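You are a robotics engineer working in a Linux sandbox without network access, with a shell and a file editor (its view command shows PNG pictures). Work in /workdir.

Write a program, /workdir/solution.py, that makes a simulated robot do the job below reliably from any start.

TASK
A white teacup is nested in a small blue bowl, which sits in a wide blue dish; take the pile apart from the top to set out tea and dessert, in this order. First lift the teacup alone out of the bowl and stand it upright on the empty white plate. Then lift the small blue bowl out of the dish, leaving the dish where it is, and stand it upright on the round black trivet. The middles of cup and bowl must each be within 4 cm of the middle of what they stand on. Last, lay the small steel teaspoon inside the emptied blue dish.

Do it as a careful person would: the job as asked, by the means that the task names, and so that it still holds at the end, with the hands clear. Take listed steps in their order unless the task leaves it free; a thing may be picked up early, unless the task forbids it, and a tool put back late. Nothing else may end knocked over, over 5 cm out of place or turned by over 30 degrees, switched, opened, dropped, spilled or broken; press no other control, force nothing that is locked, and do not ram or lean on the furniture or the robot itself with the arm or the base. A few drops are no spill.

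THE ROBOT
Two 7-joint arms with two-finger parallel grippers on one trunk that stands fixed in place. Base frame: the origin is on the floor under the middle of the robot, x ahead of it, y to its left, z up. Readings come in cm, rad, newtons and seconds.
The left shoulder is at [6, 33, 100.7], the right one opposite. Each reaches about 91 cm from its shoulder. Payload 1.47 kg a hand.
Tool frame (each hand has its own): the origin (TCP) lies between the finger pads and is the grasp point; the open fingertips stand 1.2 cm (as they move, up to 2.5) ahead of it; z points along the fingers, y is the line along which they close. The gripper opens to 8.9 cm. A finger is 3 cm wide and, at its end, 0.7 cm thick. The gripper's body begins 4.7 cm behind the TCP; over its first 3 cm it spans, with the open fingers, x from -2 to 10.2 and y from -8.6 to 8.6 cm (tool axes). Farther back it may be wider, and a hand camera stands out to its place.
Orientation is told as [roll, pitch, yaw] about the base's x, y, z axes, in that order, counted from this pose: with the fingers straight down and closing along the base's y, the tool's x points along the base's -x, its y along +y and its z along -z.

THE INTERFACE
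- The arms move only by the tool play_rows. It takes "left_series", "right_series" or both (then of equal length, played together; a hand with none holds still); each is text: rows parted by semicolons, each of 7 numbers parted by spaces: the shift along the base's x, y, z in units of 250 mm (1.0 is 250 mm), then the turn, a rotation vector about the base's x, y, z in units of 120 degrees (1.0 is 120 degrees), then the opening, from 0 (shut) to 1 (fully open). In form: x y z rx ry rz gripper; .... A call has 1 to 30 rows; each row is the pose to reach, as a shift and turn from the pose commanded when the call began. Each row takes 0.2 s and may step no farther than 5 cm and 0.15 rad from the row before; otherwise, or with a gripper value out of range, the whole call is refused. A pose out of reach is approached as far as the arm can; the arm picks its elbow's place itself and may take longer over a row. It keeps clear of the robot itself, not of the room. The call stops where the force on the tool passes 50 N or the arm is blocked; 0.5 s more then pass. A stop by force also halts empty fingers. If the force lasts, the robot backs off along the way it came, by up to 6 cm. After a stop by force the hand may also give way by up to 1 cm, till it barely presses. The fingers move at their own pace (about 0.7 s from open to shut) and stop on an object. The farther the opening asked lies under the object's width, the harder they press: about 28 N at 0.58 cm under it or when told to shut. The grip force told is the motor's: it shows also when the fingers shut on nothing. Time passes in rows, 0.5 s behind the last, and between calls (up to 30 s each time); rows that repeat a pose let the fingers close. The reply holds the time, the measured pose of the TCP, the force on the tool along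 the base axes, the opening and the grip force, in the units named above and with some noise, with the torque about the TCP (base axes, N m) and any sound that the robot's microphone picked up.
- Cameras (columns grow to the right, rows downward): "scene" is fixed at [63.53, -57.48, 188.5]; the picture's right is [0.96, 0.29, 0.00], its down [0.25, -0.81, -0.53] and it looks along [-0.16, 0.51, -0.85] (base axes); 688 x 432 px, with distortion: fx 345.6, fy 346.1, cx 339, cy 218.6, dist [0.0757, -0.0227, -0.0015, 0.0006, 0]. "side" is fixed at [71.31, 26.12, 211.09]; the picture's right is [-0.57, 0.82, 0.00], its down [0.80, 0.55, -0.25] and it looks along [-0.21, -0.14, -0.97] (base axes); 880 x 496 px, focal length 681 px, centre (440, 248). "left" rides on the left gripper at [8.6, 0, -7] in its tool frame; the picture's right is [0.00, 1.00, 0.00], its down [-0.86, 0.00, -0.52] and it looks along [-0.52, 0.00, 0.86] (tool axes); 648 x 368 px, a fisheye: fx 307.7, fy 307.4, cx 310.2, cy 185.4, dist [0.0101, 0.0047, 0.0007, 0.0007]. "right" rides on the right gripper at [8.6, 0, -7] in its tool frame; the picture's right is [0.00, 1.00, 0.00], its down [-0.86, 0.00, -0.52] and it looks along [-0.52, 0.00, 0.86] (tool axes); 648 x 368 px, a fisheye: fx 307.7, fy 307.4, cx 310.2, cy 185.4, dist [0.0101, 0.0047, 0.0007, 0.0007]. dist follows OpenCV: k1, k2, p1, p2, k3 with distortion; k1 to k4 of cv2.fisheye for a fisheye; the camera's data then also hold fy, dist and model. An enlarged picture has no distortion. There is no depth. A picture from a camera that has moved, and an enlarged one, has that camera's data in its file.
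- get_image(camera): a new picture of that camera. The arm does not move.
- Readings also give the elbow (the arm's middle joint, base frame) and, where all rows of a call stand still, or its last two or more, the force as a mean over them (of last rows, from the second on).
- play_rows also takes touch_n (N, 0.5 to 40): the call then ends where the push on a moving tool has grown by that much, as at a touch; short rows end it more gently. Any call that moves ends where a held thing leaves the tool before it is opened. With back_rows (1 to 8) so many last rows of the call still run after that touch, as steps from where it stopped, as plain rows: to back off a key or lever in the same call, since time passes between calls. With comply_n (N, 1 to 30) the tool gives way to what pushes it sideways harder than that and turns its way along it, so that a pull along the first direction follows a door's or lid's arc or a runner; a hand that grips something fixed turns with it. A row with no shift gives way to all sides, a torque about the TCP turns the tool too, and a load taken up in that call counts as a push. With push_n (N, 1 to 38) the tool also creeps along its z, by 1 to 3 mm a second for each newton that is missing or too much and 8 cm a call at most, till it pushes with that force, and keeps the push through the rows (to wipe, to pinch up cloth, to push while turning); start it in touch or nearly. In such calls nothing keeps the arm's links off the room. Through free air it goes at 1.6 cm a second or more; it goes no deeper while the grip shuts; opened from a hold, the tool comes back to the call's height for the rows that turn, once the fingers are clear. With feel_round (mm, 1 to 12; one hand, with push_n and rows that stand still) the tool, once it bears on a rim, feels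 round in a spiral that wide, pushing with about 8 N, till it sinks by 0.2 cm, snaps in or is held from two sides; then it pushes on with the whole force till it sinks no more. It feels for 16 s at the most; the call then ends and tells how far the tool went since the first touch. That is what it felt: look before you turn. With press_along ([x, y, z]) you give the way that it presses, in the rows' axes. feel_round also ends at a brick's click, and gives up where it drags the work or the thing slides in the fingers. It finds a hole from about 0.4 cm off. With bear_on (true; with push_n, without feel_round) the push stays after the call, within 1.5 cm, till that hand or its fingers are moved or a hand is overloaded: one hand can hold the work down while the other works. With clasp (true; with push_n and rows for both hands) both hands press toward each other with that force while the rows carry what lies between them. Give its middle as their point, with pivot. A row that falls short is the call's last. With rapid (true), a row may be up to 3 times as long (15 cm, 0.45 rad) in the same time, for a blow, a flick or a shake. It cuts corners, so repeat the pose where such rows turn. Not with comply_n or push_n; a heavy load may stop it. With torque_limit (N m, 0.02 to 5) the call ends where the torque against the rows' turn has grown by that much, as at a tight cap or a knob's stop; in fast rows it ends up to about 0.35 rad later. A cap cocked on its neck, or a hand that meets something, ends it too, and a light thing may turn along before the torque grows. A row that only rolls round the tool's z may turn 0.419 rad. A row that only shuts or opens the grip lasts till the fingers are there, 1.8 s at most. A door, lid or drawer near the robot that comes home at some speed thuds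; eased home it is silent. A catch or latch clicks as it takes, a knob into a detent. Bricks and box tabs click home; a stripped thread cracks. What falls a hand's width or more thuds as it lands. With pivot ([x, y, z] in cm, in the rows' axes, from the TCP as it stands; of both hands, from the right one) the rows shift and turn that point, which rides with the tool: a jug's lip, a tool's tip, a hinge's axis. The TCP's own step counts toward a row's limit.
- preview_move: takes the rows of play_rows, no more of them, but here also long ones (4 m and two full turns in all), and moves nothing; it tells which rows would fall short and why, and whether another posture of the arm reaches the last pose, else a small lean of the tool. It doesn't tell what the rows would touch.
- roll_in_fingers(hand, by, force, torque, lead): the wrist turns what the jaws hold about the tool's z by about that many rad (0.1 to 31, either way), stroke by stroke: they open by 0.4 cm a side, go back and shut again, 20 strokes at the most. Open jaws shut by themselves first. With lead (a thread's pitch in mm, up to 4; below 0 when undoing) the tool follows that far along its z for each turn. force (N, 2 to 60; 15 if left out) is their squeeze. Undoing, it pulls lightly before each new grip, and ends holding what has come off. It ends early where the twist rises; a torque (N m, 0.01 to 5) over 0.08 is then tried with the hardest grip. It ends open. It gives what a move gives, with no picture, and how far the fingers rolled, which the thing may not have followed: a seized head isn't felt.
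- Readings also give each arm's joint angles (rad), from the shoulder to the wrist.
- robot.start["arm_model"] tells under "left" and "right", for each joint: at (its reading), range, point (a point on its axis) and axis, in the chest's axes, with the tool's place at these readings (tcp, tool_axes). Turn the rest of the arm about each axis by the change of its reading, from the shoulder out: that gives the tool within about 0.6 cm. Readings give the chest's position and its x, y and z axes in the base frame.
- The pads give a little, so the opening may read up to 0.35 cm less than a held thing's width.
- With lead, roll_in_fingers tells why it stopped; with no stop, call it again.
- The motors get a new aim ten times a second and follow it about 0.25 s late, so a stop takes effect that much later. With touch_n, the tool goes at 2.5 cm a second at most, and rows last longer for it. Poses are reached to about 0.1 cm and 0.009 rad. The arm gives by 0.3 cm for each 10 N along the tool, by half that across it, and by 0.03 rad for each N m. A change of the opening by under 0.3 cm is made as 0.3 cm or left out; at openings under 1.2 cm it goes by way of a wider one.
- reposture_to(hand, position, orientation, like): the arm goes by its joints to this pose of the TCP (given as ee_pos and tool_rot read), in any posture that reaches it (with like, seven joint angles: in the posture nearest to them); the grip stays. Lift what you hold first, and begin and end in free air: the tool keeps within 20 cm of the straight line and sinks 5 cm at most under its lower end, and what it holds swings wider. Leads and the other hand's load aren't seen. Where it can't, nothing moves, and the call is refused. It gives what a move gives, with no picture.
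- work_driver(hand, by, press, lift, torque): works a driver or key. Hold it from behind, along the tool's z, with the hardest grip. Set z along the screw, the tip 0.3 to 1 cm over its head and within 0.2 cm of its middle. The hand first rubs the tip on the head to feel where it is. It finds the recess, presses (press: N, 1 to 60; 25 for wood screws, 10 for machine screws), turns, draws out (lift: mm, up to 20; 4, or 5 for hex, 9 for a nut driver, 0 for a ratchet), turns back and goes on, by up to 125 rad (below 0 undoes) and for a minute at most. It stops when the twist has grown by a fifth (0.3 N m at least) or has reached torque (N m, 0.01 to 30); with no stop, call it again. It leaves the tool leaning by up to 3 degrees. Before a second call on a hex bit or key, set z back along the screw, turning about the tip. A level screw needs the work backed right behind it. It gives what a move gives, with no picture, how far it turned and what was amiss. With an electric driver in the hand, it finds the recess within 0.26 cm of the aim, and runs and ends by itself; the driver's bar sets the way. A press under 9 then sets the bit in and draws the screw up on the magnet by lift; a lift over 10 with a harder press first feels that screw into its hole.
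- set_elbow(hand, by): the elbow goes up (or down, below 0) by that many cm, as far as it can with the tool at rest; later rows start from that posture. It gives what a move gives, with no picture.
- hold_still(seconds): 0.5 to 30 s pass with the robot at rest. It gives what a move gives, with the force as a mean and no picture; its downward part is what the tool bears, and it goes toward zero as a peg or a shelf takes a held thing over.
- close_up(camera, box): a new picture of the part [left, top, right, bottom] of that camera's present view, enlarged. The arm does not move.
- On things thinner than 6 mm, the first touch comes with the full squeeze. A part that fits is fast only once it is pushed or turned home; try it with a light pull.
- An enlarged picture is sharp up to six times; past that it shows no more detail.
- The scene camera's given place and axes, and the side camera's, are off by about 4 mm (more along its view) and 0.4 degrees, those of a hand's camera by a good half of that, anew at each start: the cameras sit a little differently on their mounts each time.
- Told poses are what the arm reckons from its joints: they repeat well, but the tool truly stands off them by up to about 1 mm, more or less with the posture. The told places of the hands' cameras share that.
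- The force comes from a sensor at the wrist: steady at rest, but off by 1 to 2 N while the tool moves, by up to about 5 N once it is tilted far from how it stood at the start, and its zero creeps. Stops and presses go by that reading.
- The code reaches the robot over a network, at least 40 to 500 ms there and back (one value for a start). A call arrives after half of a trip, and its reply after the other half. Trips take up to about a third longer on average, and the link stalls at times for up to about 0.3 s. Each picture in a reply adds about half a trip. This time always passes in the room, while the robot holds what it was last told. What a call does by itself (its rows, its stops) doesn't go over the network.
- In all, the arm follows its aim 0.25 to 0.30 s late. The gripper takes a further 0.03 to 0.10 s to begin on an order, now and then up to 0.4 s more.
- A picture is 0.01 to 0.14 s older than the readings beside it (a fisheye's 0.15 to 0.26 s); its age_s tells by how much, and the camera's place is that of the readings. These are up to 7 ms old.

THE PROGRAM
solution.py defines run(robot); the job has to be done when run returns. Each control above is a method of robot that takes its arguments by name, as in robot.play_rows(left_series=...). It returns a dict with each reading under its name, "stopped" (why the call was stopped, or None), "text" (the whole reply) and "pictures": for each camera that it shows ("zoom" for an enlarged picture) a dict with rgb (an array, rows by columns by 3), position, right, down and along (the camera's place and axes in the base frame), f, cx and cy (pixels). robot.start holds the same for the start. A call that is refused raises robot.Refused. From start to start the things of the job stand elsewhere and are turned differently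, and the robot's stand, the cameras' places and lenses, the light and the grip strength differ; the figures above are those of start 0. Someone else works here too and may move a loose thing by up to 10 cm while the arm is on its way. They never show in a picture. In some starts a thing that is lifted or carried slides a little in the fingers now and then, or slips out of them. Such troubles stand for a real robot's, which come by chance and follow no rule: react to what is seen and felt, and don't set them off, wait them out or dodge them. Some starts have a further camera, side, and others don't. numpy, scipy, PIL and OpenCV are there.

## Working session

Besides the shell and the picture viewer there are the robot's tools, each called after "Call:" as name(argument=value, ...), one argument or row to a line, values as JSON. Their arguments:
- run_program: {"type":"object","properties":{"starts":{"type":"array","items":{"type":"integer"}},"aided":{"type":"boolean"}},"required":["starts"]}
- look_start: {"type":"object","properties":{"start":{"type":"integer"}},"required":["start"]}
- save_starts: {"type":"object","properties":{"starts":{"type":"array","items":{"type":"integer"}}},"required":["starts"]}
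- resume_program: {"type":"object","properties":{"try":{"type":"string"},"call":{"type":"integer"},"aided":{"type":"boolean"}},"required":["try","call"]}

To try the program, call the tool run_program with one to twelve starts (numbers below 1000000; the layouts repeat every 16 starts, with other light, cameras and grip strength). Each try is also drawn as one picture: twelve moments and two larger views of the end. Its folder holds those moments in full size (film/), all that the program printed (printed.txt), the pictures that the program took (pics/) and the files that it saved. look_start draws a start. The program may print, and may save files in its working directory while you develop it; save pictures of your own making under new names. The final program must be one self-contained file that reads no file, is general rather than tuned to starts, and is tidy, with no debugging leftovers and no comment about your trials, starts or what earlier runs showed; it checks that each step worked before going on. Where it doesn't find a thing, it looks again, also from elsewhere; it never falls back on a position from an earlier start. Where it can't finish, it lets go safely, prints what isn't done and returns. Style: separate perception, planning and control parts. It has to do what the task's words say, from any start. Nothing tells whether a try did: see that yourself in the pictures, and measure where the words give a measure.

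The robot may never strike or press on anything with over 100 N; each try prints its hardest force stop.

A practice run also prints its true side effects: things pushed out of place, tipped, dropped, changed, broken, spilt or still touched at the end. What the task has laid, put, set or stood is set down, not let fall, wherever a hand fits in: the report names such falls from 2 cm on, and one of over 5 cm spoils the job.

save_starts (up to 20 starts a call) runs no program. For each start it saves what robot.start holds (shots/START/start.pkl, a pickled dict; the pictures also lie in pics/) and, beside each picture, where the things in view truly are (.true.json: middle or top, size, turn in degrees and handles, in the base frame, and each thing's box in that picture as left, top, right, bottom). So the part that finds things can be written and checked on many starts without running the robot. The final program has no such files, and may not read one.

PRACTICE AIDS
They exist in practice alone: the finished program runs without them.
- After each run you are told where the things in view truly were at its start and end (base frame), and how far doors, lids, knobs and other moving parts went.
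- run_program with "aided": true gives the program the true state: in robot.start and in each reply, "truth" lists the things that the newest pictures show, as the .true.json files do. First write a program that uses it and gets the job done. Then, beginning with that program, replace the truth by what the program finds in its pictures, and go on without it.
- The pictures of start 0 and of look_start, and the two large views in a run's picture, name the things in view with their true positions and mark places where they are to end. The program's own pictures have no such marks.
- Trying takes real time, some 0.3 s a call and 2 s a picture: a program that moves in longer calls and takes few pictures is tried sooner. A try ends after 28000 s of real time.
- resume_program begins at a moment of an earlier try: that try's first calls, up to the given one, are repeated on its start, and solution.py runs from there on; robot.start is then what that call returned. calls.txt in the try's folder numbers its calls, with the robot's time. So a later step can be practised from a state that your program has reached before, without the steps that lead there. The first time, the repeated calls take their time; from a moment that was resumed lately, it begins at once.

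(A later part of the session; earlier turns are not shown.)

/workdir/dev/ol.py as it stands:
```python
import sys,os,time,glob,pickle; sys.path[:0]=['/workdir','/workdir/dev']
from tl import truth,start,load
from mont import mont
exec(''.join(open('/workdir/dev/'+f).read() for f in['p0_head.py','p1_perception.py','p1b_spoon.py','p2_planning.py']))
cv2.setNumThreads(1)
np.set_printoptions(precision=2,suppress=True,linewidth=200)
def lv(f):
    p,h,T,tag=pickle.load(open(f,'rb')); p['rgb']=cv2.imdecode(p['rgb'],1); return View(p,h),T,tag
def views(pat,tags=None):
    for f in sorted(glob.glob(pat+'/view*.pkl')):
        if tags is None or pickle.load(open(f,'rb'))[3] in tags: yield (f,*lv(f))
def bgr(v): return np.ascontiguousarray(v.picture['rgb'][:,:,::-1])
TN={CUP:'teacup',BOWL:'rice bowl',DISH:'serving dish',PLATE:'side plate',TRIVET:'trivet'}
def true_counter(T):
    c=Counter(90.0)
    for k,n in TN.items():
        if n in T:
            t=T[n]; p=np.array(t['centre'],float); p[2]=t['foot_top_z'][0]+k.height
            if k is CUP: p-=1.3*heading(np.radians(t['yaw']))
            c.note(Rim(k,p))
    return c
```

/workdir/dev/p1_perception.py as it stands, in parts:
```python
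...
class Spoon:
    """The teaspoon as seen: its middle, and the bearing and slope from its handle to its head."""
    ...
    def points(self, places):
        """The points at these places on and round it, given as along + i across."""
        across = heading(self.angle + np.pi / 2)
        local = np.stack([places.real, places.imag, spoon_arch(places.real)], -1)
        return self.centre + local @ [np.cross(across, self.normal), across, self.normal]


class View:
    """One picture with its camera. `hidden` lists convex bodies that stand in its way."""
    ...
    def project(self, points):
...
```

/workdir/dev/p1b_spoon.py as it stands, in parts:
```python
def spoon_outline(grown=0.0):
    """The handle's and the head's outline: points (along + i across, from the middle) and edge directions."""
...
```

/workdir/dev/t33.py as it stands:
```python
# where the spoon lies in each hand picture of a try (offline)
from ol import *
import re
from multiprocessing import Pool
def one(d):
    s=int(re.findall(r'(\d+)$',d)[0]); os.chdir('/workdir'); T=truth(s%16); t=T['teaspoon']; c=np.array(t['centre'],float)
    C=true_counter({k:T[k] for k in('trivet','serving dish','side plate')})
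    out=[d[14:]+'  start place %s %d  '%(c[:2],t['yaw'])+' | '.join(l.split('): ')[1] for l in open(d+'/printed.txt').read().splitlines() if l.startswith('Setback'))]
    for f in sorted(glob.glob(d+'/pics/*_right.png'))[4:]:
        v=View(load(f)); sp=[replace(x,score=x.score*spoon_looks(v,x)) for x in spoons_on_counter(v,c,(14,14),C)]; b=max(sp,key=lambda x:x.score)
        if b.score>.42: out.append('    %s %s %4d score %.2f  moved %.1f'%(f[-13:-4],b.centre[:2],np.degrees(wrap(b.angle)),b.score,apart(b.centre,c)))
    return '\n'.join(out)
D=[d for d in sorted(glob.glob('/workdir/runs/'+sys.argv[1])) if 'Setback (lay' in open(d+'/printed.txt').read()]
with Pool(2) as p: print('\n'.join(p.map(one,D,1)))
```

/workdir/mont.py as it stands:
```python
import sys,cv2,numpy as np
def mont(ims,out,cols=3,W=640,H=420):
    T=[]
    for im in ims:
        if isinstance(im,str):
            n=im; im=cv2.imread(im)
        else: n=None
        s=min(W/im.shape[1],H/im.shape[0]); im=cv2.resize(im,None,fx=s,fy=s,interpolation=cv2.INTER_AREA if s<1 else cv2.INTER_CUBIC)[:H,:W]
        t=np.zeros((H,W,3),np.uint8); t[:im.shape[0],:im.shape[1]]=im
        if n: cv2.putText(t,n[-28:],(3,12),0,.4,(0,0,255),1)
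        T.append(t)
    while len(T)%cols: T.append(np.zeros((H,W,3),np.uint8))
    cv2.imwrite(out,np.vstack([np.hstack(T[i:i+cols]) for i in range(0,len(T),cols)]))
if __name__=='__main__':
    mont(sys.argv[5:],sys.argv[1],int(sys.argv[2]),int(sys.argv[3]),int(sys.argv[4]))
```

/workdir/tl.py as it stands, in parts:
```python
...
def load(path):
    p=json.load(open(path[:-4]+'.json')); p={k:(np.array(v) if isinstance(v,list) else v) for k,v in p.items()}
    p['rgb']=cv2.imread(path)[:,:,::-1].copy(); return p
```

Call:
run_program(
  starts=[1004,2013,3022,4031,50000,61441,72882,183203,294324,405445,516566,627687],
)

```text
start 1004: the program ran to its end; ended at 125 s after 74 calls; force stops 0; side effects: none; picture: runs/024_start1004/film.png
truly, at the start (base frame, cm): teacup middle [59.0, 4.9, 95.1], turned -90.0 degrees; side plate middle [57.2, 36.0, 91.0], turned -62.0 degrees; rice bowl middle [59.0, 4.9, 93.3], turned -90.0 degrees; trivet middle [56.5, -19.5, 90.9], turned -75.0 degrees; teaspoon middle [53.8, -50.1, 90.7], turned 59.0 degrees; serving dish middle [59.0, 5.0, 92.2], turned -90.0 degrees
truly, at the end (base frame, cm): teacup middle [57.0, 35.0, 93.7], turned -97.0 degrees; side plate middle [57.2, 36.0, 91.0], turned -62.0 degrees; rice bowl middle [56.6, -19.1, 94.5], turned -100.0 degrees; trivet middle [56.5, -19.5, 90.9], turned -75.0 degrees; teaspoon middle [58.1, 3.6, 92.8], turned 59.0 degrees; serving dish middle [59.0, 5.0, 92.2], turned -90.0 degrees
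truly, parts that move: left burner knob turns from 0 (shut) to 170 (open) degrees: 0 at the start, 0 to 0 on the way, 0 at the end; middle burner knob turns from 0 (shut) to 170 (open) degrees: 0 at the start, 0 to 0 on the way, 0 at the end; kitchen scale tare button slides from 0 (shut) to 2 (open) mm: -0 at the start, -0 to -0 on the way, -0 at the end; right burner knob turns from 0 (shut) to 170 (open) degrees: 0 at the start, 0 to 0 on the way, 0 at the end
Done: find the crockery
Done: stand the teacup on the plate
Done: stand the small bowl on the trivet
Done: lay the teaspoon in the dish

start 2013: the program ran to its end; ended at 133 s after 82 calls; force stops 0; side effects: none; picture: runs/024_start2013/film.png
truly, at the start (base frame, cm): teacup middle [64.0, 9.9, 95.1], turned -90.0 degrees; side plate middle [64.8, 49.8, 91.0], turned -125.0 degrees; rice bowl middle [64.0, 9.9, 93.3], turned -90.0 degrees; trivet middle [59.2, -15.1, 90.9], turned 163.0 degrees; teaspoon middle [58.6, -44.2, 90.7], turned -102.0 degrees; serving dish middle [64.0, 10.0, 92.2], turned -90.0 degrees
truly, at the end (base frame, cm): teacup middle [65.6, 49.4, 93.7], turned -94.0 degrees; side plate middle [64.8, 49.8, 91.0], turned -125.0 degrees; rice bowl middle [59.5, -14.9, 94.5], turned -91.0 degrees; trivet middle [59.2, -15.1, 90.9], turned 163.0 degrees; teaspoon middle [65.1, 10.9, 92.8], turned -138.0 degrees; serving dish middle [64.0, 10.0, 92.2], turned -90.0 degrees
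truly, parts that move: left burner knob turns from 0 (shut) to 170 (open) degrees: 0 at the start, 0 to 0 on the way, 0 at the end; middle burner knob turns from 0 (shut) to 170 (open) degrees: 0 at the start, 0 to 0 on the way, 0 at the end; kitchen scale tare button slides from 0 (shut) to 2 (open) mm: -0 at the start, -0 to -0 on the way, -0 at the end; right burner knob turns from 0 (shut) to 170 (open) degrees: 0 at the start, 0 to 0 on the way, 0 at the end; left pan cupboard door turns from 0 (shut) to 108 (open) degrees: 0 at the start, 0 to 0 on the way, 0 at the end
Done: find the crockery
Done: stand the teacup on the plate
Done: stand the small bowl on the trivet
Setback (lay the teaspoon in the dish): it is no longer under the hand
Done: lay the teaspoon in the dish

start 3022: the program ran to its end; ended at 150 s after 81 calls; force stops 0; side effects: none; picture: runs/024_start3022/film.png
truly, at the start (base frame, cm): teacup middle [59.0, 14.9, 95.1], turned -90.0 degrees; side plate middle [54.4, 62.5, 91.0], turned 8.0 degrees; rice bowl middle [59.0, 14.9, 93.3], turned -90.0 degrees; trivet middle [59.2, -8.4, 90.9], turned -91.0 degrees; teaspoon middle [57.8, -30.8, 90.7], turned -74.0 degrees; serving dish middle [59.0, 15.0, 92.2], turned -90.0 degrees
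truly, at the end (base frame, cm): teacup middle [53.7, 60.7, 93.7], turned -90.0 degrees; side plate middle [54.4, 62.5, 91.0], turned 8.0 degrees; rice bowl middle [58.4, -8.9, 94.5], turned -90.0 degrees; trivet middle [59.2, -8.4, 90.9], turned -91.0 degrees; teaspoon middle [58.5, 15.8, 93.1], turned -142.0 degrees; serving dish middle [59.0, 15.0, 92.2], turned -90.0 degrees
truly, parts that move: left burner knob turns from 0 (shut) to 170 (open) degrees: 0 at the start, 0 to 0 on the way, 0 at the end; middle burner knob turns from 0 (shut) to 170 (open) degrees: 0 at the start, 0 to 0 on the way, 0 at the end; kitchen scale tare button slides from 0 (shut) to 2 (open) mm: -0 at the start, -0 to -0 on the way, -0 at the end; right burner knob turns from 0 (shut) to 170 (open) degrees: 0 at the start, 0 to 0 on the way, 0 at the end
Done: find the crockery
Done: stand the teacup on the plate
Done: stand the small bowl on the trivet
Done: lay the teaspoon in the dish

start 4031: the program ran to its end; ended at 114 s after 77 calls; force stops 0; side effects: none; picture: runs/024_start4031/film.png
truly, at the start (base frame, cm): teacup middle [64.0, 9.9, 95.1], turned -90.0 degrees; side plate middle [62.3, 45.9, 91.0], turned -150.0 degrees; rice bowl middle [64.0, 9.9, 93.3], turned -90.0 degrees; trivet middle [61.6, -20.8, 90.9], turned -14.0 degrees; teaspoon middle [69.0, -42.7, 90.7], turned 176.0 degrees; serving dish middle [64.0, 10.0, 92.2], turned -90.0 degrees
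truly, at the end (base frame, cm): teacup middle [61.8, 44.7, 93.7], turned -94.0 degrees; side plate middle [62.3, 45.9, 91.0], turned -150.0 degrees; rice bowl middle [62.2, -20.8, 94.5], turned -96.0 degrees; trivet middle [61.6, -20.8, 90.9], turned -14.0 degrees; teaspoon middle [63.4, 10.5, 93.2], turned -150.0 degrees; serving dish middle [64.0, 10.0, 92.2], turned -90.0 degrees
truly, parts that move: left burner knob turns from 0 (shut) to 170 (open) degrees: 0 at the start, 0 to 0 on the way, 0 at the end; middle burner knob turns from 0 (shut) to 170 (open) degrees: 0 at the start, 0 to 0 on the way, 0 at the end; kitchen scale tare button slides from 0 (shut) to 2 (open) mm: -0 at the start, -0 to -0 on the way, -0 at the end; right burner knob turns from 0 (shut) to 170 (open) degrees: 0 at the start, 0 to 0 on the way, 0 at the end; left pan cupboard door turns from 0 (shut) to 108 (open) degrees: 0 at the start, 0 to 0 on the way, 0 at the end
Done: find the crockery
Done: stand the teacup on the plate
Done: stand the small bowl on the trivet
Done: lay the teaspoon in the dish

start 50000: the program ran to its end; ended at 112 s after 81 calls; force stops 0; side effects: none; picture: runs/024_start50000/film.png
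truly, at the start (base frame, cm): teacup middle [54.0, 9.9, 95.1], turned -90.0 degrees; side plate middle [53.8, 51.0, 91.0], turned -48.0 degrees; rice bowl middle [54.0, 9.9, 93.3], turned -90.0 degrees; trivet middle [55.0, -18.9, 90.9], turned -27.0 degrees; teaspoon middle [61.7, -38.1, 90.7], turned -44.0 degrees; serving dish middle [54.0, 10.0, 92.2], turned -90.0 degrees
truly, at the end (base frame, cm): teacup middle [53.3, 49.6, 93.7], turned -91.0 degrees; side plate middle [53.8, 51.0, 91.0], turned -48.0 degrees; rice bowl middle [54.9, -19.1, 94.5], turned -90.0 degrees; trivet middle [55.0, -18.9, 90.9], turned -27.0 degrees; teaspoon middle [54.3, 10.1, 93.1], turned -24.0 degrees; serving dish middle [54.0, 10.0, 92.2], turned -90.0 degrees
truly, parts that move: left burner knob turns from 0 (shut) to 170 (open) degrees: 0 at the start, 0 to 0 on the way, 0 at the end; middle burner knob turns from 0 (shut) to 170 (open) degrees: 0 at the start, 0 to 0 on the way, 0 at the end; kitchen scale tare button slides from 0 (shut) to 2 (open) mm: -0 at the start, -0 to -0 on the way, -0 at the end; right burner knob turns from 0 (shut) to 170 (open) degrees: 0 at the start, 0 to 0 on the way, 0 at the end
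Done: find the crockery
Done: stand the teacup on the plate
Done: stand the small bowl on the trivet
Done: lay the teaspoon in the dish

start 61441: the program ran to its end; ended at 123 s after 83 calls; force stops 0; side effects: none; picture: runs/024_start61441/film.png
truly, at the start (base frame, cm): teacup middle [64.0, 14.9, 95.1], turned -90.0 degrees; side plate middle [64.2, 59.6, 91.0], turned -30.0 degrees; rice bowl middle [64.0, 14.9, 93.3], turned -90.0 degrees; trivet middle [60.7, -9.3, 90.9], turned -81.0 degrees; teaspoon middle [68.1, -43.7, 90.7], turned -121.0 degrees; serving dish middle [64.0, 15.0, 92.2], turned -90.0 degrees
truly, at the end (base frame, cm): teacup middle [64.0, 58.7, 93.7], turned -92.0 degrees; side plate middle [64.2, 59.6, 91.0], turned -30.0 degrees; rice bowl middle [60.8, -9.4, 94.5], turned -90.0 degrees; trivet middle [60.7, -9.3, 90.9], turned -81.0 degrees; teaspoon middle [65.3, 15.8, 92.8], turned -133.0 degrees; serving dish middle [64.0, 15.0, 92.2], turned -90.0 degrees
truly, parts that move: left burner knob turns from 0 (shut) to 170 (open) degrees: 0 at the start, 0 to 0 on the way, 0 at the end; middle burner knob turns from 0 (shut) to 170 (open) degrees: 0 at the start, 0 to 0 on the way, 0 at the end; kitchen scale tare button slides from 0 (shut) to 2 (open) mm: -0 at the start, -0 to -0 on the way, -0 at the end; right burner knob turns from 0 (shut) to 170 (open) degrees: 0 at the start, 0 to 0 on the way, 0 at the end
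Done: find the crockery
Done: stand the teacup on the plate
Done: stand the small bowl on the trivet
Done: lay the teaspoon in the dish

start 72882: the program ran to its end; ended at 116 s after 76 calls; force stops 0; side effects: none; picture: runs/024_start72882/film.png
truly, at the start (base frame, cm): teacup middle [59.0, 4.9, 95.1], turned -90.0 degrees; side plate middle [56.8, 53.9, 91.0], turned 53.0 degrees; rice bowl middle [59.0, 4.9, 93.3], turned -90.0 degrees; trivet middle [60.6, -21.6, 90.9], turned -177.0 degrees; teaspoon middle [56.7, -38.6, 90.7], turned -33.0 degrees; serving dish middle [59.0, 5.0, 92.2], turned -90.0 degrees
truly, at the end (base frame, cm): teacup middle [57.2, 52.7, 93.7], turned -93.0 degrees; side plate middle [56.8, 53.9, 91.0], turned 53.0 degrees; rice bowl middle [60.8, -21.6, 94.5], turned -92.0 degrees; trivet middle [60.6, -21.6, 90.9], turned -177.0 degrees; teaspoon middle [58.9, 5.2, 93.1], turned -14.0 degrees; serving dish middle [59.0, 5.0, 92.2], turned -90.0 degrees
truly, parts that move: left burner knob turns from 0 (shut) to 170 (open) degrees: 0 at the start, 0 to 0 on the way, 0 at the end; middle burner knob turns from 0 (shut) to 170 (open) degrees: 0 at the start, 0 to 0 on the way, 0 at the end; kitchen scale tare button slides from 0 (shut) to 2 (open) mm: -0 at the start, -0 to -0 on the way, -0 at the end; right burner knob turns from 0 (shut) to 170 (open) degrees: 0 at the start, 0 to 0 on the way, 0 at the end
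Done: find the crockery
Done: stand the teacup on the plate
Done: stand the small bowl on the trivet
Done: lay the teaspoon in the dish

start 183203: the program ran to its end; ended at 121 s after 86 calls; force stops 0; side effects: none; picture: runs/024_start183203/film.png
truly, at the start (base frame, cm): teacup middle [59.0, 14.9, 95.1], turned -90.0 degrees; side plate middle [52.7, 44.7, 91.0], turned -178.0 degrees; rice bowl middle [59.0, 14.9, 93.3], turned -90.0 degrees; trivet middle [61.1, -10.5, 90.9], turned -97.0 degrees; teaspoon middle [60.6, -30.2, 90.7], turned 15.0 degrees; serving dish middle [59.0, 15.0, 92.2], turned -90.0 degrees
truly, at the end (base frame, cm): teacup middle [52.6, 43.6, 93.7], turned -89.0 degrees; side plate middle [52.7, 44.7, 91.0], turned -178.0 degrees; rice bowl middle [61.8, -11.1, 94.5], turned -91.0 degrees; trivet middle [61.1, -10.5, 90.9], turned -97.0 degrees; teaspoon middle [58.4, 14.9, 93.0], turned 33.0 degrees; serving dish middle [59.0, 15.0, 92.2], turned -90.0 degrees
truly, parts that move: left burner knob turns from 0 (shut) to 170 (open) degrees: 0 at the start, 0 to 0 on the way, 0 at the end; middle burner knob turns from 0 (shut) to 170 (open) degrees: 0 at the start, 0 to 0 on the way, 0 at the end; kitchen scale tare button slides from 0 (shut) to 2 (open) mm: -0 at the start, -0 to -0 on the way, -0 at the end; right burner knob turns from 0 (shut) to 170 (open) degrees: 0 at the start, 0 to 0 on the way, 0 at the end; left pan cupboard door turns from 0 (shut) to 108 (open) degrees: 0 at the start, 0 to 0 on the way, 0 at the end
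Done: find the crockery
Done: stand the teacup on the plate
Done: stand the small bowl on the trivet
Done: lay the teaspoon in the dish

start 294324: the program ran to its end; ended at 150 s after 78 calls; force stops 0; side effects: none; picture: runs/024_start294324/film.png
truly, at the start (base frame, cm): teacup middle [54.0, 9.9, 95.1], turned -90.0 degrees; side plate middle [54.8, 53.2, 91.0], turned -164.0 degrees; rice bowl middle [54.0, 9.9, 93.3], turned -90.0 degrees; trivet middle [49.8, -25.5, 90.9], turned 1.0 degrees; teaspoon middle [59.9, -42.7, 90.7], turned -42.0 degrees; serving dish middle [54.0, 10.0, 92.2], turned -90.0 degrees
truly, at the end (base frame, cm): teacup middle [54.0, 52.4, 93.7], turned -93.0 degrees; side plate middle [54.8, 53.2, 91.0], turned -164.0 degrees; rice bowl middle [49.5, -24.5, 94.5], turned -90.0 degrees; trivet middle [49.8, -25.5, 90.9], turned 1.0 degrees; teaspoon middle [54.0, 9.7, 93.1], turned -23.0 degrees; serving dish middle [54.0, 10.0, 92.2], turned -90.0 degrees
truly, parts that move: left burner knob turns from 0 (shut) to 170 (open) degrees: 0 at the start, 0 to 0 on the way, 0 at the end; middle burner knob turns from 0 (shut) to 170 (open) degrees: 0 at the start, 0 to 0 on the way, 0 at the end; kitchen scale tare button slides from 0 (shut) to 2 (open) mm: -0 at the start, -0 to -0 on the way, -0 at the end; right burner knob turns from 0 (shut) to 170 (open) degrees: 0 at the start, 0 to 0 on the way, 0 at the end
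Done: find the crockery
Done: stand the teacup on the plate
Done: stand the small bowl on the trivet
Done: lay the teaspoon in the dish

start 405445: the program ran to its end; ended at 110 s after 79 calls; force stops 0; side effects: none; picture: runs/024_start405445/film.png
truly, at the start (base frame, cm): teacup middle [59.0, 9.9, 95.1], turned -90.0 degrees; side plate middle [55.1, 50.6, 91.0], turned -14.0 degrees; rice bowl middle [59.0, 9.9, 93.3], turned -90.0 degrees; trivet middle [52.9, -16.5, 90.9], turned -9.0 degrees; teaspoon middle [50.4, -42.3, 90.7], turned 160.0 degrees; serving dish middle [59.0, 10.0, 92.2], turned -90.0 degrees
truly, at the end (base frame, cm): teacup middle [55.1, 49.6, 93.7], turned -85.0 degrees; side plate middle [55.1, 50.6, 91.0], turned -14.0 degrees; rice bowl middle [53.5, -16.4, 94.5], turned -90.0 degrees; trivet middle [52.9, -16.5, 90.9], turned -9.0 degrees; teaspoon middle [59.8, 9.9, 93.0], turned 180.0 degrees; serving dish middle [59.0, 10.0, 92.2], turned -90.0 degrees
truly, parts that move: left burner knob turns from 0 (shut) to 170 (open) degrees: 0 at the start, 0 to 0 on the way, 0 at the end; middle burner knob turns from 0 (shut) to 170 (open) degrees: 0 at the start, 0 to 0 on the way, 0 at the end; kitchen scale tare button slides from 0 (shut) to 2 (open) mm: -0 at the start, -0 to -0 on the way, -0 at the end; right burner knob turns from 0 (shut) to 170 (open) degrees: 0 at the start, 0 to 0 on the way, 0 at the end; left pan cupboard door turns from 0 (shut) to 108 (open) degrees: 0 at the start, 0 to 0 on the way, 0 at the end
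Done: find the crockery
Done: stand the teacup on the plate
Done: stand the small bowl on the trivet
Done: lay the teaspoon in the dish

start 516566: the program ran to its end; ended at 144 s after 79 calls; force stops 0; side effects: none; picture: runs/024_start516566/film.png
truly, at the start (base frame, cm): teacup middle [54.0, 4.9, 95.1], turned -90.0 degrees; side plate middle [51.7, 33.8, 91.0], turned -108.0 degrees; rice bowl middle [54.0, 4.9, 93.3], turned -90.0 degrees; trivet middle [49.3, -20.6, 90.9], turned -178.0 degrees; teaspoon middle [52.1, -39.3, 90.7], turned 128.0 degrees; serving dish middle [54.0, 5.0, 92.2], turned -90.0 degrees
truly, at the end (base frame, cm): teacup middle [51.6, 31.7, 93.7], turned -86.0 degrees; side plate middle [51.7, 33.8, 91.0], turned -108.0 degrees; rice bowl middle [48.6, -20.7, 94.5], turned -66.0 degrees; trivet middle [49.3, -20.6, 90.9], turned -178.0 degrees; teaspoon middle [54.0, 5.4, 93.1], turned 130.0 degrees; serving dish middle [54.0, 5.0, 92.2], turned -90.0 degrees
truly, parts that move: left burner knob turns from 0 (shut) to 170 (open) degrees: 0 at the start, 0 to 0 on the way, 0 at the end; middle burner knob turns from 0 (shut) to 170 (open) degrees: 0 at the start, 0 to 0 on the way, 0 at the end; kitchen scale tare button slides from 0 (shut) to 2 (open) mm: -0 at the start, -0 to -0 on the way, -0 at the end; right burner knob turns from 0 (shut) to 170 (open) degrees: 0 at the start, 0 to 0 on the way, 0 at the end; left pan cupboard door turns from 0 (shut) to 108 (open) degrees: 0 at the start, 0 to 0 on the way, 0 at the end
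Done: find the crockery
Done: stand the teacup on the plate
Done: stand the small bowl on the trivet
Done: lay the teaspoon in the dish

start 627687: the program ran to its end; ended at 125 s after 78 calls; force stops 0; side effects: none; picture: runs/024_start627687/film.png
truly, at the start (base frame, cm): teacup middle [54.0, 9.9, 95.1], turned -90.0 degrees; side plate middle [54.0, 56.3, 91.0], turned -90.0 degrees; rice bowl middle [54.0, 9.9, 93.3], turned -90.0 degrees; trivet middle [50.1, -22.4, 90.9], turned -68.0 degrees; teaspoon middle [56.8, -46.8, 90.7], turned 94.0 degrees; serving dish middle [54.0, 10.0, 92.2], turned -90.0 degrees; left burner knob middle [72.7, -13.0, 91.7], turned to 0.0 degrees (shut 0.0, open 170.0)
truly, at the end (base frame, cm): teacup middle [53.9, 54.4, 93.7], turned -86.0 degrees; side plate middle [54.0, 56.3, 91.0], turned -90.0 degrees; rice bowl middle [50.2, -22.4, 94.5], turned -89.0 degrees; trivet middle [50.1, -22.4, 90.9], turned -68.0 degrees; teaspoon middle [54.1, 9.7, 93.0], turned 92.0 degrees; serving dish middle [54.0, 10.0, 92.2], turned -90.0 degrees
truly, parts that move: left burner knob turns from 0 (shut) to 170 (open) degrees: 0 at the start, 0 to 0 on the way, 0 at the end; middle burner knob turns from 0 (shut) to 170 (open) degrees: 0 at the start, 0 to 0 on the way, 0 at the end; kitchen scale tare button slides from 0 (shut) to 2 (open) mm: -0 at the start, -0 to -0 on the way, -0 at the end; right burner knob turns from 0 (shut) to 170 (open) degrees: 0 at the start, 0 to 0 on the way, 0 at the end; left pan cupboard door turns from 0 (shut) to 108 (open) degrees: 0 at the start, 0 to 0 on the way, 0 at the end
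Done: find the crockery
Done: stand the teacup on the plate
Done: stand the small bowl on the trivet
Done: lay the teaspoon in the dish
```

```bash
cd /workdir/dev && cat > t34.py <<'E'
from ol import *
ims=[]
for f,s in (('023_start122/pics/071_right.png',Spoon(np.array([39.78,-45.87,90.7]),np.radians(-12))),('022_start106/pics/092_right.png',Spoon(np.array([61.07,-36.06,90.7]),np.radians(-138)))):
    v=View(load('/workdir/runs/'+f)); im=bgr(v)
    for pts,_ in spoon_outline(0.3):
        for p in v.project(s.points(pts[::3])): cv2.circle(im,(int(p[0]),int(p[1])),1,(0,0,255),-1)
    ims.append(im)
mont(ims,'/workdir/pics/m4.png',2,648,368)
E
python3 t34.py; OMP_NUM_THREADS=1 python3 t33.py '024*'
```

```text
024_start2013  start place [ 58.6 -44.2] -102  it is no longer under the hand
    065_right [ 58.55 -44.1 ] -102 score 0.52  moved 0.1
    069_right [ 58.93 -44.04] -102 score 0.82  moved 0.4
    077_right [ 53.25 -49.98] -103 score 0.64  moved 7.9
    081_right [ 53.36 -49.02] -101 score 0.48  moved 7.1
```

View /workdir/pics/m4.png

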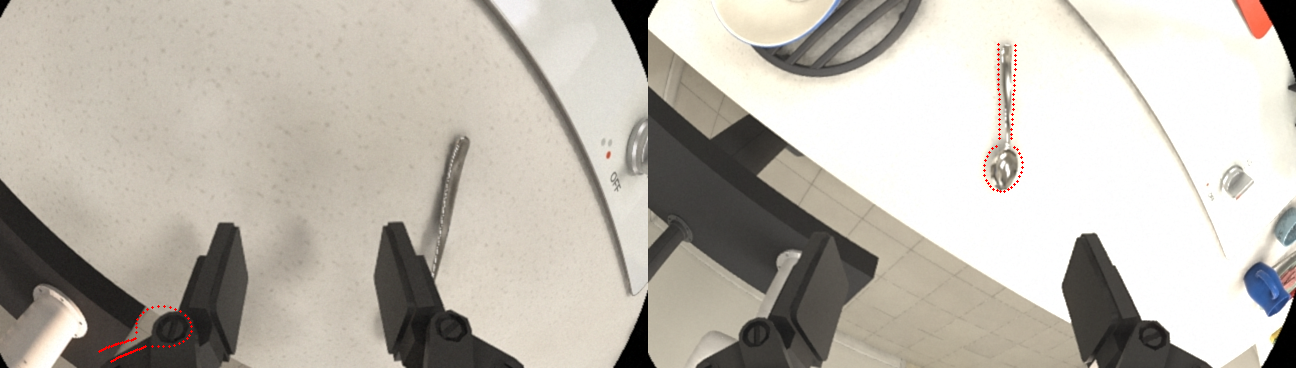

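Call:
run_program(
  starts=[7208,19321,28442,37563,46684,155805,264926,374047,483168,592289,701410,810531],
)

```text
start 7208: the program ran to its end; ended at 115 s after 80 calls; force stops 0; side effects: none; picture: runs/025_start7208/film.png
truly, at the start (base frame, cm): teacup middle [64.0, 4.9, 95.1], turned -90.0 degrees; side plate middle [66.2, 33.8, 91.0], turned 3.0 degrees; rice bowl middle [64.0, 4.9, 93.3], turned -90.0 degrees; trivet middle [67.8, -27.7, 90.9], turned 21.0 degrees; teaspoon middle [65.6, -49.7, 90.7], turned 72.0 degrees; serving dish middle [64.0, 5.0, 92.2], turned -90.0 degrees
truly, at the end (base frame, cm): teacup middle [66.4, 32.6, 93.7], turned -92.0 degrees; side plate middle [66.2, 33.8, 91.0], turned 3.0 degrees; rice bowl middle [67.6, -27.5, 94.5], turned -92.0 degrees; trivet middle [67.8, -27.7, 90.9], turned 21.0 degrees; teaspoon middle [62.9, 3.7, 92.8], turned 50.0 degrees; serving dish middle [64.0, 5.0, 92.2], turned -90.0 degrees
truly, parts that move: left burner knob turns from 0 (shut) to 170 (open) degrees: 0 at the start, 0 to 0 on the way, 0 at the end; middle burner knob turns from 0 (shut) to 170 (open) degrees: 0 at the start, 0 to 0 on the way, 0 at the end; kitchen scale tare button slides from 0 (shut) to 2 (open) mm: -0 at the start, -0 to -0 on the way, -0 at the end; right burner knob turns from 0 (shut) to 170 (open) degrees: 0 at the start, 0 to 0 on the way, 0 at the end; left pan cupboard door turns from 0 (shut) to 108 (open) degrees: 0 at the start, 0 to 0 on the way, 0 at the end
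Done: find the crockery
Done: stand the teacup on the plate
Done: stand the small bowl on the trivet
Done: lay the teaspoon in the dish

start 19321: the program ran to its end; ended at 127 s after 79 calls; force stops 0; side effects: none; picture: runs/025_start19321/film.png
truly, at the start (base frame, cm): teacup middle [64.0, 4.9, 95.1], turned -90.0 degrees; side plate middle [61.1, 34.9, 91.0], turned 168.0 degrees; rice bowl middle [64.0, 4.9, 93.3], turned -90.0 degrees; trivet middle [60.6, -20.0, 90.9], turned 174.0 degrees; teaspoon middle [70.1, -37.1, 90.7], turned -160.0 degrees; serving dish middle [64.0, 5.0, 92.2], turned -90.0 degrees
truly, at the end (base frame, cm): teacup middle [61.6, 32.9, 93.7], turned -91.0 degrees; side plate middle [61.1, 34.9, 91.0], turned 168.0 degrees; rice bowl middle [60.4, -20.1, 94.5], turned -90.0 degrees; trivet middle [60.6, -20.0, 90.9], turned 174.0 degrees; teaspoon middle [64.3, 5.1, 93.1], turned -161.0 degrees; serving dish middle [64.0, 5.0, 92.2], turned -90.0 degrees
truly, parts that move: left burner knob turns from 0 (shut) to 170 (open) degrees: 0 at the start, 0 to 0 on the way, 0 at the end; middle burner knob turns from 0 (shut) to 170 (open) degrees: 0 at the start, 0 to 0 on the way, 0 at the end; kitchen scale tare button slides from 0 (shut) to 2 (open) mm: -0 at the start, -0 to -0 on the way, -0 at the end; right burner knob turns from 0 (shut) to 170 (open) degrees: 0 at the start, 0 to 0 on the way, 0 at the end
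Done: find the crockery
Done: stand the teacup on the plate
Done: stand the small bowl on the trivet
Done: lay the teaspoon in the dish

start 28442: the program ran to its end; ended at 168 s after 111 calls; force stops 0; side effects: none; picture: runs/025_start28442/film.png
truly, at the start (base frame, cm): teacup middle [59.0, 9.9, 95.1], turned -90.0 degrees; side plate middle [54.8, 55.6, 91.0], turned -88.0 degrees; rice bowl middle [59.0, 9.9, 93.3], turned -90.0 degrees; trivet middle [61.1, -15.7, 90.9], turned -14.0 degrees; teaspoon middle [58.6, -48.9, 90.7], turned -139.0 degrees; serving dish middle [59.0, 10.0, 92.2], turned -90.0 degrees
truly, at the end (base frame, cm): teacup middle [55.8, 54.4, 93.7], turned -82.0 degrees; side plate middle [54.8, 55.6, 91.0], turned -88.0 degrees; rice bowl middle [60.7, -15.5, 94.5], turned -91.0 degrees; trivet middle [61.1, -15.7, 90.9], turned -14.0 degrees; teaspoon middle [60.4, 10.7, 92.8], turned -135.0 degrees; serving dish middle [59.0, 10.0, 92.2], turned -90.0 degrees
truly, parts that move: left burner knob turns from 0 (shut) to 170 (open) degrees: 0 at the start, 0 to 0 on the way, 0 at the end; middle burner knob turns from 0 (shut) to 170 (open) degrees: 0 at the start, 0 to 0 on the way, 0 at the end; kitchen scale tare button slides from 0 (shut) to 2 (open) mm: -0 at the start, -0 to -0 on the way, -0 at the end; right burner knob turns from 0 (shut) to 170 (open) degrees: 0 at the start, 0 to 0 on the way, 0 at the end
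Done: find the crockery
Done: stand the teacup on the plate
Done: stand the small bowl on the trivet
Setback (lay the teaspoon in the dish): it slipped out of the fingers
Setback (lay the teaspoon in the dish): it slipped out of the fingers
Setback (lay the teaspoon in the dish): it is no longer under the hand
Done: lay the teaspoon in the dish

start 37563: the program ran to its end; ended at 165 s after 92 calls; force stops 0; side effects: none; picture: runs/025_start37563/film.png
truly, at the start (base frame, cm): teacup middle [64.0, 9.9, 95.1], turned -90.0 degrees; side plate middle [63.5, 45.7, 91.0], turned 153.0 degrees; rice bowl middle [64.0, 9.9, 93.3], turned -90.0 degrees; trivet middle [62.4, -17.3, 90.9], turned -93.0 degrees; teaspoon middle [56.7, -49.0, 90.7], turned 28.0 degrees; serving dish middle [64.0, 10.0, 92.2], turned -90.0 degrees
truly, at the end (base frame, cm): teacup middle [65.1, 45.4, 93.7], turned -30.0 degrees; side plate middle [63.5, 45.7, 91.0], turned 153.0 degrees; rice bowl middle [62.3, -17.3, 94.5], turned -93.0 degrees; trivet middle [62.4, -17.3, 90.9], turned -93.0 degrees; teaspoon middle [64.5, 10.0, 93.1], turned 27.0 degrees; serving dish middle [64.0, 10.0, 92.2], turned -90.0 degrees
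truly, parts that move: left burner knob turns from 0 (shut) to 170 (open) degrees: 0 at the start, 0 to 0 on the way, 0 at the end; middle burner knob turns from 0 (shut) to 170 (open) degrees: 0 at the start, 0 to 0 on the way, 0 at the end; kitchen scale tare button slides from 0 (shut) to 2 (open) mm: -0 at the start, -0 to -0 on the way, -0 at the end; right burner knob turns from 0 (shut) to 170 (open) degrees: 0 at the start, 0 to 0 on the way, 0 at the end; left pan cupboard door turns from 0 (shut) to 108 (open) degrees: 0 at the start, 0 to 0 on the way, 0 at the end
Done: find the crockery
Done: stand the teacup on the plate
Done: stand the small bowl on the trivet
Done: lay the teaspoon in the dish

start 46684: the program ran to its end; ended at 134 s after 85 calls; force stops 0; side effects: none; picture: runs/025_start46684/film.png
truly, at the start (base frame, cm): teacup middle [59.0, 4.9, 95.1], turned -90.0 degrees; side plate middle [57.2, 36.0, 91.0], turned -62.0 degrees; rice bowl middle [59.0, 4.9, 93.3], turned -90.0 degrees; trivet middle [56.5, -19.5, 90.9], turned -75.0 degrees; teaspoon middle [53.8, -50.1, 90.7], turned 59.0 degrees; serving dish middle [59.0, 5.0, 92.2], turned -90.0 degrees
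truly, at the end (base frame, cm): teacup middle [57.6, 34.4, 93.7], turned -96.0 degrees; side plate middle [57.2, 36.0, 91.0], turned -62.0 degrees; rice bowl middle [56.9, -20.0, 94.5], turned -95.0 degrees; trivet middle [56.5, -19.5, 90.9], turned -75.0 degrees; teaspoon middle [58.7, 4.0, 93.0], turned 58.0 degrees; serving dish middle [59.0, 5.0, 92.2], turned -90.0 degrees
truly, parts that move: left burner knob turns from 0 (shut) to 170 (open) degrees: 0 at the start, 0 to 0 on the way, 0 at the end; middle burner knob turns from 0 (shut) to 170 (open) degrees: 0 at the start, 0 to 0 on the way, 0 at the end; kitchen scale tare button slides from 0 (shut) to 2 (open) mm: -0 at the start, -0 to -0 on the way, -0 at the end; right burner knob turns from 0 (shut) to 170 (open) degrees: 0 at the start, 0 to 0 on the way, 0 at the end
Done: find the crockery
Done: stand the teacup on the plate
Done: stand the small bowl on the trivet
Done: lay the teaspoon in the dish

start 155805: the program ran to its end; ended at 139 s after 94 calls; force stops 0; side effects: none; picture: runs/025_start155805/film.png
truly, at the start (base frame, cm): teacup middle [64.0, 9.9, 95.1], turned -90.0 degrees; side plate middle [64.8, 49.8, 91.0], turned -125.0 degrees; rice bowl middle [64.0, 9.9, 93.3], turned -90.0 degrees; trivet middle [59.2, -15.1, 90.9], turned 163.0 degrees; teaspoon middle [58.6, -44.2, 90.7], turned -102.0 degrees; serving dish middle [64.0, 10.0, 92.2], turned -90.0 degrees
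truly, at the end (base frame, cm): teacup middle [64.4, 48.8, 93.7], turned -83.0 degrees; side plate middle [64.8, 49.8, 91.0], turned -125.0 degrees; rice bowl middle [59.4, -15.0, 94.5], turned -91.0 degrees; trivet middle [59.2, -15.1, 90.9], turned 163.0 degrees; teaspoon middle [64.5, 9.9, 93.1], turned -106.0 degrees; serving dish middle [64.0, 10.0, 92.2], turned -90.0 degrees
truly, parts that move: left burner knob turns from 0 (shut) to 170 (open) degrees: 0 at the start, 0 to 0 on the way, 0 at the end; middle burner knob turns from 0 (shut) to 170 (open) degrees: 0 at the start, 0 to 0 on the way, 0 at the end; kitchen scale tare button slides from 0 (shut) to 2 (open) mm: -0 at the start, -0 to -0 on the way, -0 at the end; right burner knob turns from 0 (shut) to 170 (open) degrees: 0 at the start, 0 to 0 on the way, 0 at the end; left pan cupboard door turns from 0 (shut) to 108 (open) degrees: 0 at the start, 0 to 0 on the way, 0 at the end
Done: find the crockery
Done: stand the teacup on the plate
Done: stand the small bowl on the trivet
Setback (lay the teaspoon in the dish): it slipped out of the fingers
Done: lay the teaspoon in the dish

start 264926: the program ran to its end; ended at 138 s after 86 calls; force stops 0; side effects: none; picture: runs/025_start264926/film.png
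truly, at the start (base frame, cm): teacup middle [59.0, 14.9, 95.1], turned -90.0 degrees; side plate middle [54.4, 62.5, 91.0], turned 8.0 degrees; rice bowl middle [59.0, 14.9, 93.3], turned -90.0 degrees; trivet middle [59.2, -8.4, 90.9], turned -91.0 degrees; teaspoon middle [57.8, -30.8, 90.7], turned -74.0 degrees; serving dish middle [59.0, 15.0, 92.2], turned -90.0 degrees
truly, at the end (base frame, cm): teacup middle [54.3, 61.4, 93.7], turned -88.0 degrees; side plate middle [54.4, 62.5, 91.0], turned 8.0 degrees; rice bowl middle [59.2, -7.9, 94.5], turned -88.0 degrees; trivet middle [59.2, -8.4, 90.9], turned -91.0 degrees; teaspoon middle [59.6, 16.0, 93.0], turned -139.0 degrees; serving dish middle [59.0, 15.0, 92.2], turned -90.0 degrees
truly, parts that move: left burner knob turns from 0 (shut) to 170 (open) degrees: 0 at the start, 0 to 0 on the way, 0 at the end; middle burner knob turns from 0 (shut) to 170 (open) degrees: 0 at the start, 0 to 0 on the way, 0 at the end; kitchen scale tare button slides from 0 (shut) to 2 (open) mm: -0 at the start, -0 to -0 on the way, -0 at the end; right burner knob turns from 0 (shut) to 170 (open) degrees: 0 at the start, 0 to 0 on the way, 0 at the end
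Done: find the crockery
Done: stand the teacup on the plate
Done: stand the small bowl on the trivet
Done: lay the teaspoon in the dish

start 374047: the program ran to its end; ended at 160 s after 88 calls; force stops 0; side effects: none; picture: runs/025_start374047/film.png
truly, at the start (base frame, cm): teacup middle [64.0, 9.9, 95.1], turned -90.0 degrees; side plate middle [62.3, 45.9, 91.0], turned -150.0 degrees; rice bowl middle [64.0, 9.9, 93.3], turned -90.0 degrees; trivet middle [61.6, -20.8, 90.9], turned -14.0 degrees; teaspoon middle [69.0, -42.7, 90.7], turned 177.0 degrees; serving dish middle [64.0, 10.0, 92.2], turned -90.0 degrees
truly, at the end (base frame, cm): teacup middle [62.2, 44.1, 93.7], turned -92.0 degrees; side plate middle [62.3, 45.9, 91.0], turned -150.0 degrees; rice bowl middle [61.4, -21.1, 94.5], turned -95.0 degrees; trivet middle [61.6, -20.8, 90.9], turned -14.0 degrees; teaspoon middle [65.7, 10.2, 92.8], turned -142.0 degrees; serving dish middle [64.0, 10.0, 92.2], turned -90.0 degrees
truly, parts that move: left burner knob turns from 0 (shut) to 170 (open) degrees: 0 at the start, 0 to 0 on the way, 0 at the end; middle burner knob turns from 0 (shut) to 170 (open) degrees: 0 at the start, 0 to 0 on the way, 0 at the end; kitchen scale tare button slides from 0 (shut) to 2 (open) mm: -0 at the start, -0 to -0 on the way, -0 at the end; right burner knob turns from 0 (shut) to 170 (open) degrees: 0 at the start, 0 to 0 on the way, 0 at the end
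Done: find the crockery
Done: stand the teacup on the plate
Done: stand the small bowl on the trivet
Setback (lay the teaspoon in the dish): the fingers did not get hold of it
Done: lay the teaspoon in the dish

start 483168: the program ran to its end; ended at 114 s after 79 calls; force stops 0; side effects: none; picture: runs/025_start483168/film.png
truly, at the start (base frame, cm): teacup middle [54.0, 9.9, 95.1], turned -90.0 degrees; side plate middle [53.8, 51.0, 91.0], turned -48.0 degrees; rice bowl middle [54.0, 9.9, 93.3], turned -90.0 degrees; trivet middle [55.0, -18.9, 90.9], turned -27.0 degrees; teaspoon middle [61.7, -38.1, 90.7], turned -44.0 degrees; serving dish middle [54.0, 10.0, 92.2], turned -90.0 degrees
truly, at the end (base frame, cm): teacup middle [53.6, 50.3, 93.7], turned -93.0 degrees; side plate middle [53.8, 51.0, 91.0], turned -48.0 degrees; rice bowl middle [54.2, -19.0, 94.5], turned -90.0 degrees; trivet middle [55.0, -18.9, 90.9], turned -27.0 degrees; teaspoon middle [54.0, 9.8, 93.1], turned -25.0 degrees; serving dish middle [54.0, 10.0, 92.2], turned -90.0 degrees
truly, parts that move: left burner knob turns from 0 (shut) to 170 (open) degrees: 0 at the start, 0 to 0 on the way, 0 at the end; middle burner knob turns from 0 (shut) to 170 (open) degrees: 0 at the start, 0 to 0 on the way, 0 at the end; kitchen scale tare button slides from 0 (shut) to 2 (open) mm: -0 at the start, -0 to -0 on the way, -0 at the end; right burner knob turns from 0 (shut) to 170 (open) degrees: 0 at the start, 0 to 0 on the way, 0 at the end
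Done: find the crockery
Done: stand the teacup on the plate
Done: stand the small bowl on the trivet
Done: lay the teaspoon in the dish

start 592289: the program ran to its end; ended at 122 s after 83 calls; force stops 0; side effects: none; picture: runs/025_start592289/film.png
truly, at the start (base frame, cm): teacup middle [64.0, 14.9, 95.1], turned -90.0 degrees; side plate middle [64.2, 59.6, 91.0], turned -30.0 degrees; rice bowl middle [64.0, 14.9, 93.3], turned -90.0 degrees; trivet middle [60.7, -9.3, 90.9], turned -81.0 degrees; teaspoon middle [68.1, -43.7, 90.7], turned -121.0 degrees; serving dish middle [64.0, 15.0, 92.2], turned -90.0 degrees
truly, at the end (base frame, cm): teacup middle [64.3, 58.7, 93.7], turned -96.0 degrees; side plate middle [64.2, 59.6, 91.0], turned -30.0 degrees; rice bowl middle [61.0, -8.8, 94.5], turned -101.0 degrees; trivet middle [60.7, -9.3, 90.9], turned -81.0 degrees; teaspoon middle [64.8, 15.0, 93.0], turned -146.0 degrees; serving dish middle [64.0, 15.0, 92.2], turned -90.0 degrees
truly, parts that move: left burner knob turns from 0 (shut) to 170 (open) degrees: 0 at the start, 0 to 0 on the way, 0 at the end; middle burner knob turns from 0 (shut) to 170 (open) degrees: 0 at the start, 0 to 0 on the way, 0 at the end; kitchen scale tare button slides from 0 (shut) to 2 (open) mm: -0 at the start, -0 to -0 on the way, -0 at the end; right burner knob turns from 0 (shut) to 170 (open) degrees: 0 at the start, 0 to 0 on the way, 0 at the end
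Done: find the crockery
Done: stand the teacup on the plate
Done: stand the small bowl on the trivet
Done: lay the teaspoon in the dish

start 701410: the program ran to its end; ended at 123 s after 77 calls; force stops 0; side effects: none; picture: runs/025_start701410/film.png
truly, at the start (base frame, cm): teacup middle [59.0, 4.9, 95.1], turned -90.0 degrees; side plate middle [56.8, 53.9, 91.0], turned 53.0 degrees; rice bowl middle [59.0, 4.9, 93.3], turned -90.0 degrees; trivet middle [60.6, -21.6, 90.9], turned -177.0 degrees; teaspoon middle [56.7, -38.6, 90.7], turned -33.0 degrees; serving dish middle [59.0, 5.0, 92.2], turned -90.0 degrees
truly, at the end (base frame, cm): teacup middle [57.2, 52.3, 93.7], turned -92.0 degrees; side plate middle [56.8, 53.9, 91.0], turned 53.0 degrees; rice bowl middle [59.9, -21.9, 94.5], turned -91.0 degrees; trivet middle [60.6, -21.6, 90.9], turned -177.0 degrees; teaspoon middle [59.2, 4.5, 93.1], turned -15.0 degrees; serving dish middle [59.0, 5.0, 92.2], turned -90.0 degrees
truly, parts that move: left burner knob turns from 0 (shut) to 170 (open) degrees: 0 at the start, 0 to 0 on the way, 0 at the end; middle burner knob turns from 0 (shut) to 170 (open) degrees: 0 at the start, 0 to 0 on the way, 0 at the end; kitchen scale tare button slides from 0 (shut) to 2 (open) mm: -0 at the start, -0 to -0 on the way, -0 at the end; right burner knob turns from 0 (shut) to 170 (open) degrees: 0 at the start, 0 to 0 on the way, 0 at the end; left pan cupboard door turns from 0 (shut) to 108 (open) degrees: 0 at the start, 0 to 0 on the way, 0 at the end
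Done: find the crockery
Done: stand the teacup on the plate
Done: stand the small bowl on the trivet
Done: lay the teaspoon in the dish

start 810531: the program ran to its end; ended at 144 s after 84 calls; force stops 0; side effects: none; picture: runs/025_start810531/film.png
truly, at the start (base frame, cm): teacup middle [59.0, 14.9, 95.1], turned -90.0 degrees; side plate middle [52.7, 44.7, 91.0], turned -178.0 degrees; rice bowl middle [59.0, 14.9, 93.3], turned -90.0 degrees; trivet middle [61.1, -10.5, 90.9], turned -97.0 degrees; teaspoon middle [60.6, -30.2, 90.7], turned 15.0 degrees; serving dish middle [59.0, 15.0, 92.2], turned -90.0 degrees
truly, at the end (base frame, cm): teacup middle [53.4, 43.8, 93.7], turned -92.0 degrees; side plate middle [52.7, 44.7, 91.0], turned -178.0 degrees; rice bowl middle [61.6, -10.7, 94.5], turned -91.0 degrees; trivet middle [61.1, -10.5, 90.9], turned -97.0 degrees; teaspoon middle [58.5, 14.9, 93.0], turned 32.0 degrees; serving dish middle [59.0, 15.0, 92.2], turned -90.0 degrees
truly, parts that move: left burner knob turns from 0 (shut) to 170 (open) degrees: 0 at the start, 0 to 0 on the way, 0 at the end; middle burner knob turns from 0 (shut) to 170 (open) degrees: 0 at the start, 0 to 0 on the way, 0 at the end; kitchen scale tare button slides from 0 (shut) to 2 (open) mm: -0 at the start, -0 to -0 on the way, -0 at the end; right burner knob turns from 0 (shut) to 170 (open) degrees: 0 at the start, 0 to 0 on the way, 0 at the end; left pan cupboard door turns from 0 (shut) to 108 (open) degrees: 0 at the start, 0 to 0 on the way, 0 at the end
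Done: find the crockery
Done: stand the teacup on the plate
Done: stand the small bowl on the trivet
Done: lay the teaspoon in the dish
```

```bash
cd /workdir/dev && OMP_NUM_THREADS=1 python3 t33.py '025*'; cd ../runs/025_start37563; ls pics/*.png | tr '\n' ' '; cd /workdir; python3 mont.py pics/m5.png 3 432 246 $(ls runs/025_start37563/pics/*_left.png | tail -n +2 | head -12); python3 mont.py pics/m6.png 3 432 246 $(ls runs/025_start374047/pics/*_right.png | tail -n 8 | head -6)  $(ls runs/025_start28442/pics/*_right.png | tail -n 12 | head -9)
```

```text
025_start155805  start place [ 58.6 -44.2] -102  it slipped out of the fingers
    065_right [ 58.64 -44.68] -103 score 0.74  moved 0.5
    069_right [ 58.66 -44.4 ] -102 score 0.88  moved 0.2
    073_right [ 58.69 -44.22] -103 score 0.78  moved 0.1
    086_right [ 58.62 -43.6 ] -106 score 0.65  moved 0.6
    090_right [ 58.61 -43.93] -107 score 0.68  moved 0.3
025_start28442  start place [ 58.6 -48.9] -139  it slipped out of the fingers | it slipped out of the fingers | it is no longer under the hand
    064_right [ 58.87 -48.65] -138 score 0.49  moved 0.4
    068_right [ 58.81 -48.97] -140 score 0.86  moved 0.2
    072_right [ 58.78 -48.92] -140 score 0.70  moved 0.2
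    086_right [ 59.79 -47.44] -140 score 0.83  moved 1.9
    089_right [ 59.73 -47.68] -141 score 0.68  moved 1.7
    103_right [ 60.39 -37.55] -143 score 0.79  moved 11.5
    110_right [ 54.06 -34.87] -145 score 0.68  moved 14.7
    113_right [ 53.83 -34.87] -145 score 0.65  moved 14.8
025_start374047  start place [ 69.  -42.7] 177  the fingers did not get hold of it
    068_right [ 69.18 -42.41]  176 score 0.87  moved 0.3
    072_right [ 68.85 -42.51]  176 score 0.71  moved 0.2
    084_right [ 65.  -36.5]  172 score 0.73  moved 7.4
    088_right [ 64.85 -36.55]  171 score 0.74  moved 7.4
pics/000_left.png pics/000_right.png pics/000_scene.png pics/000_side.png pics/001_scene.png pics/002_side.png pics/008_left.png pics/012_left.png pics/013_scene.png pics/014_side.png pics/017_left.png pics/025_left.png pics/029_left.png pics/035_left.png pics/040_left.png pics/047_left.png pics/051_left.png pics/057_left.png pics/064_right.png pics/065_scene.png pics/066_side.png pics/070_right.png pics/077_right.png pics/080_right.png pics/086_right.png pics/090_right.png pics/094_right.png pics/103_right.png pics/107_right.png pics/113_right.png 
```

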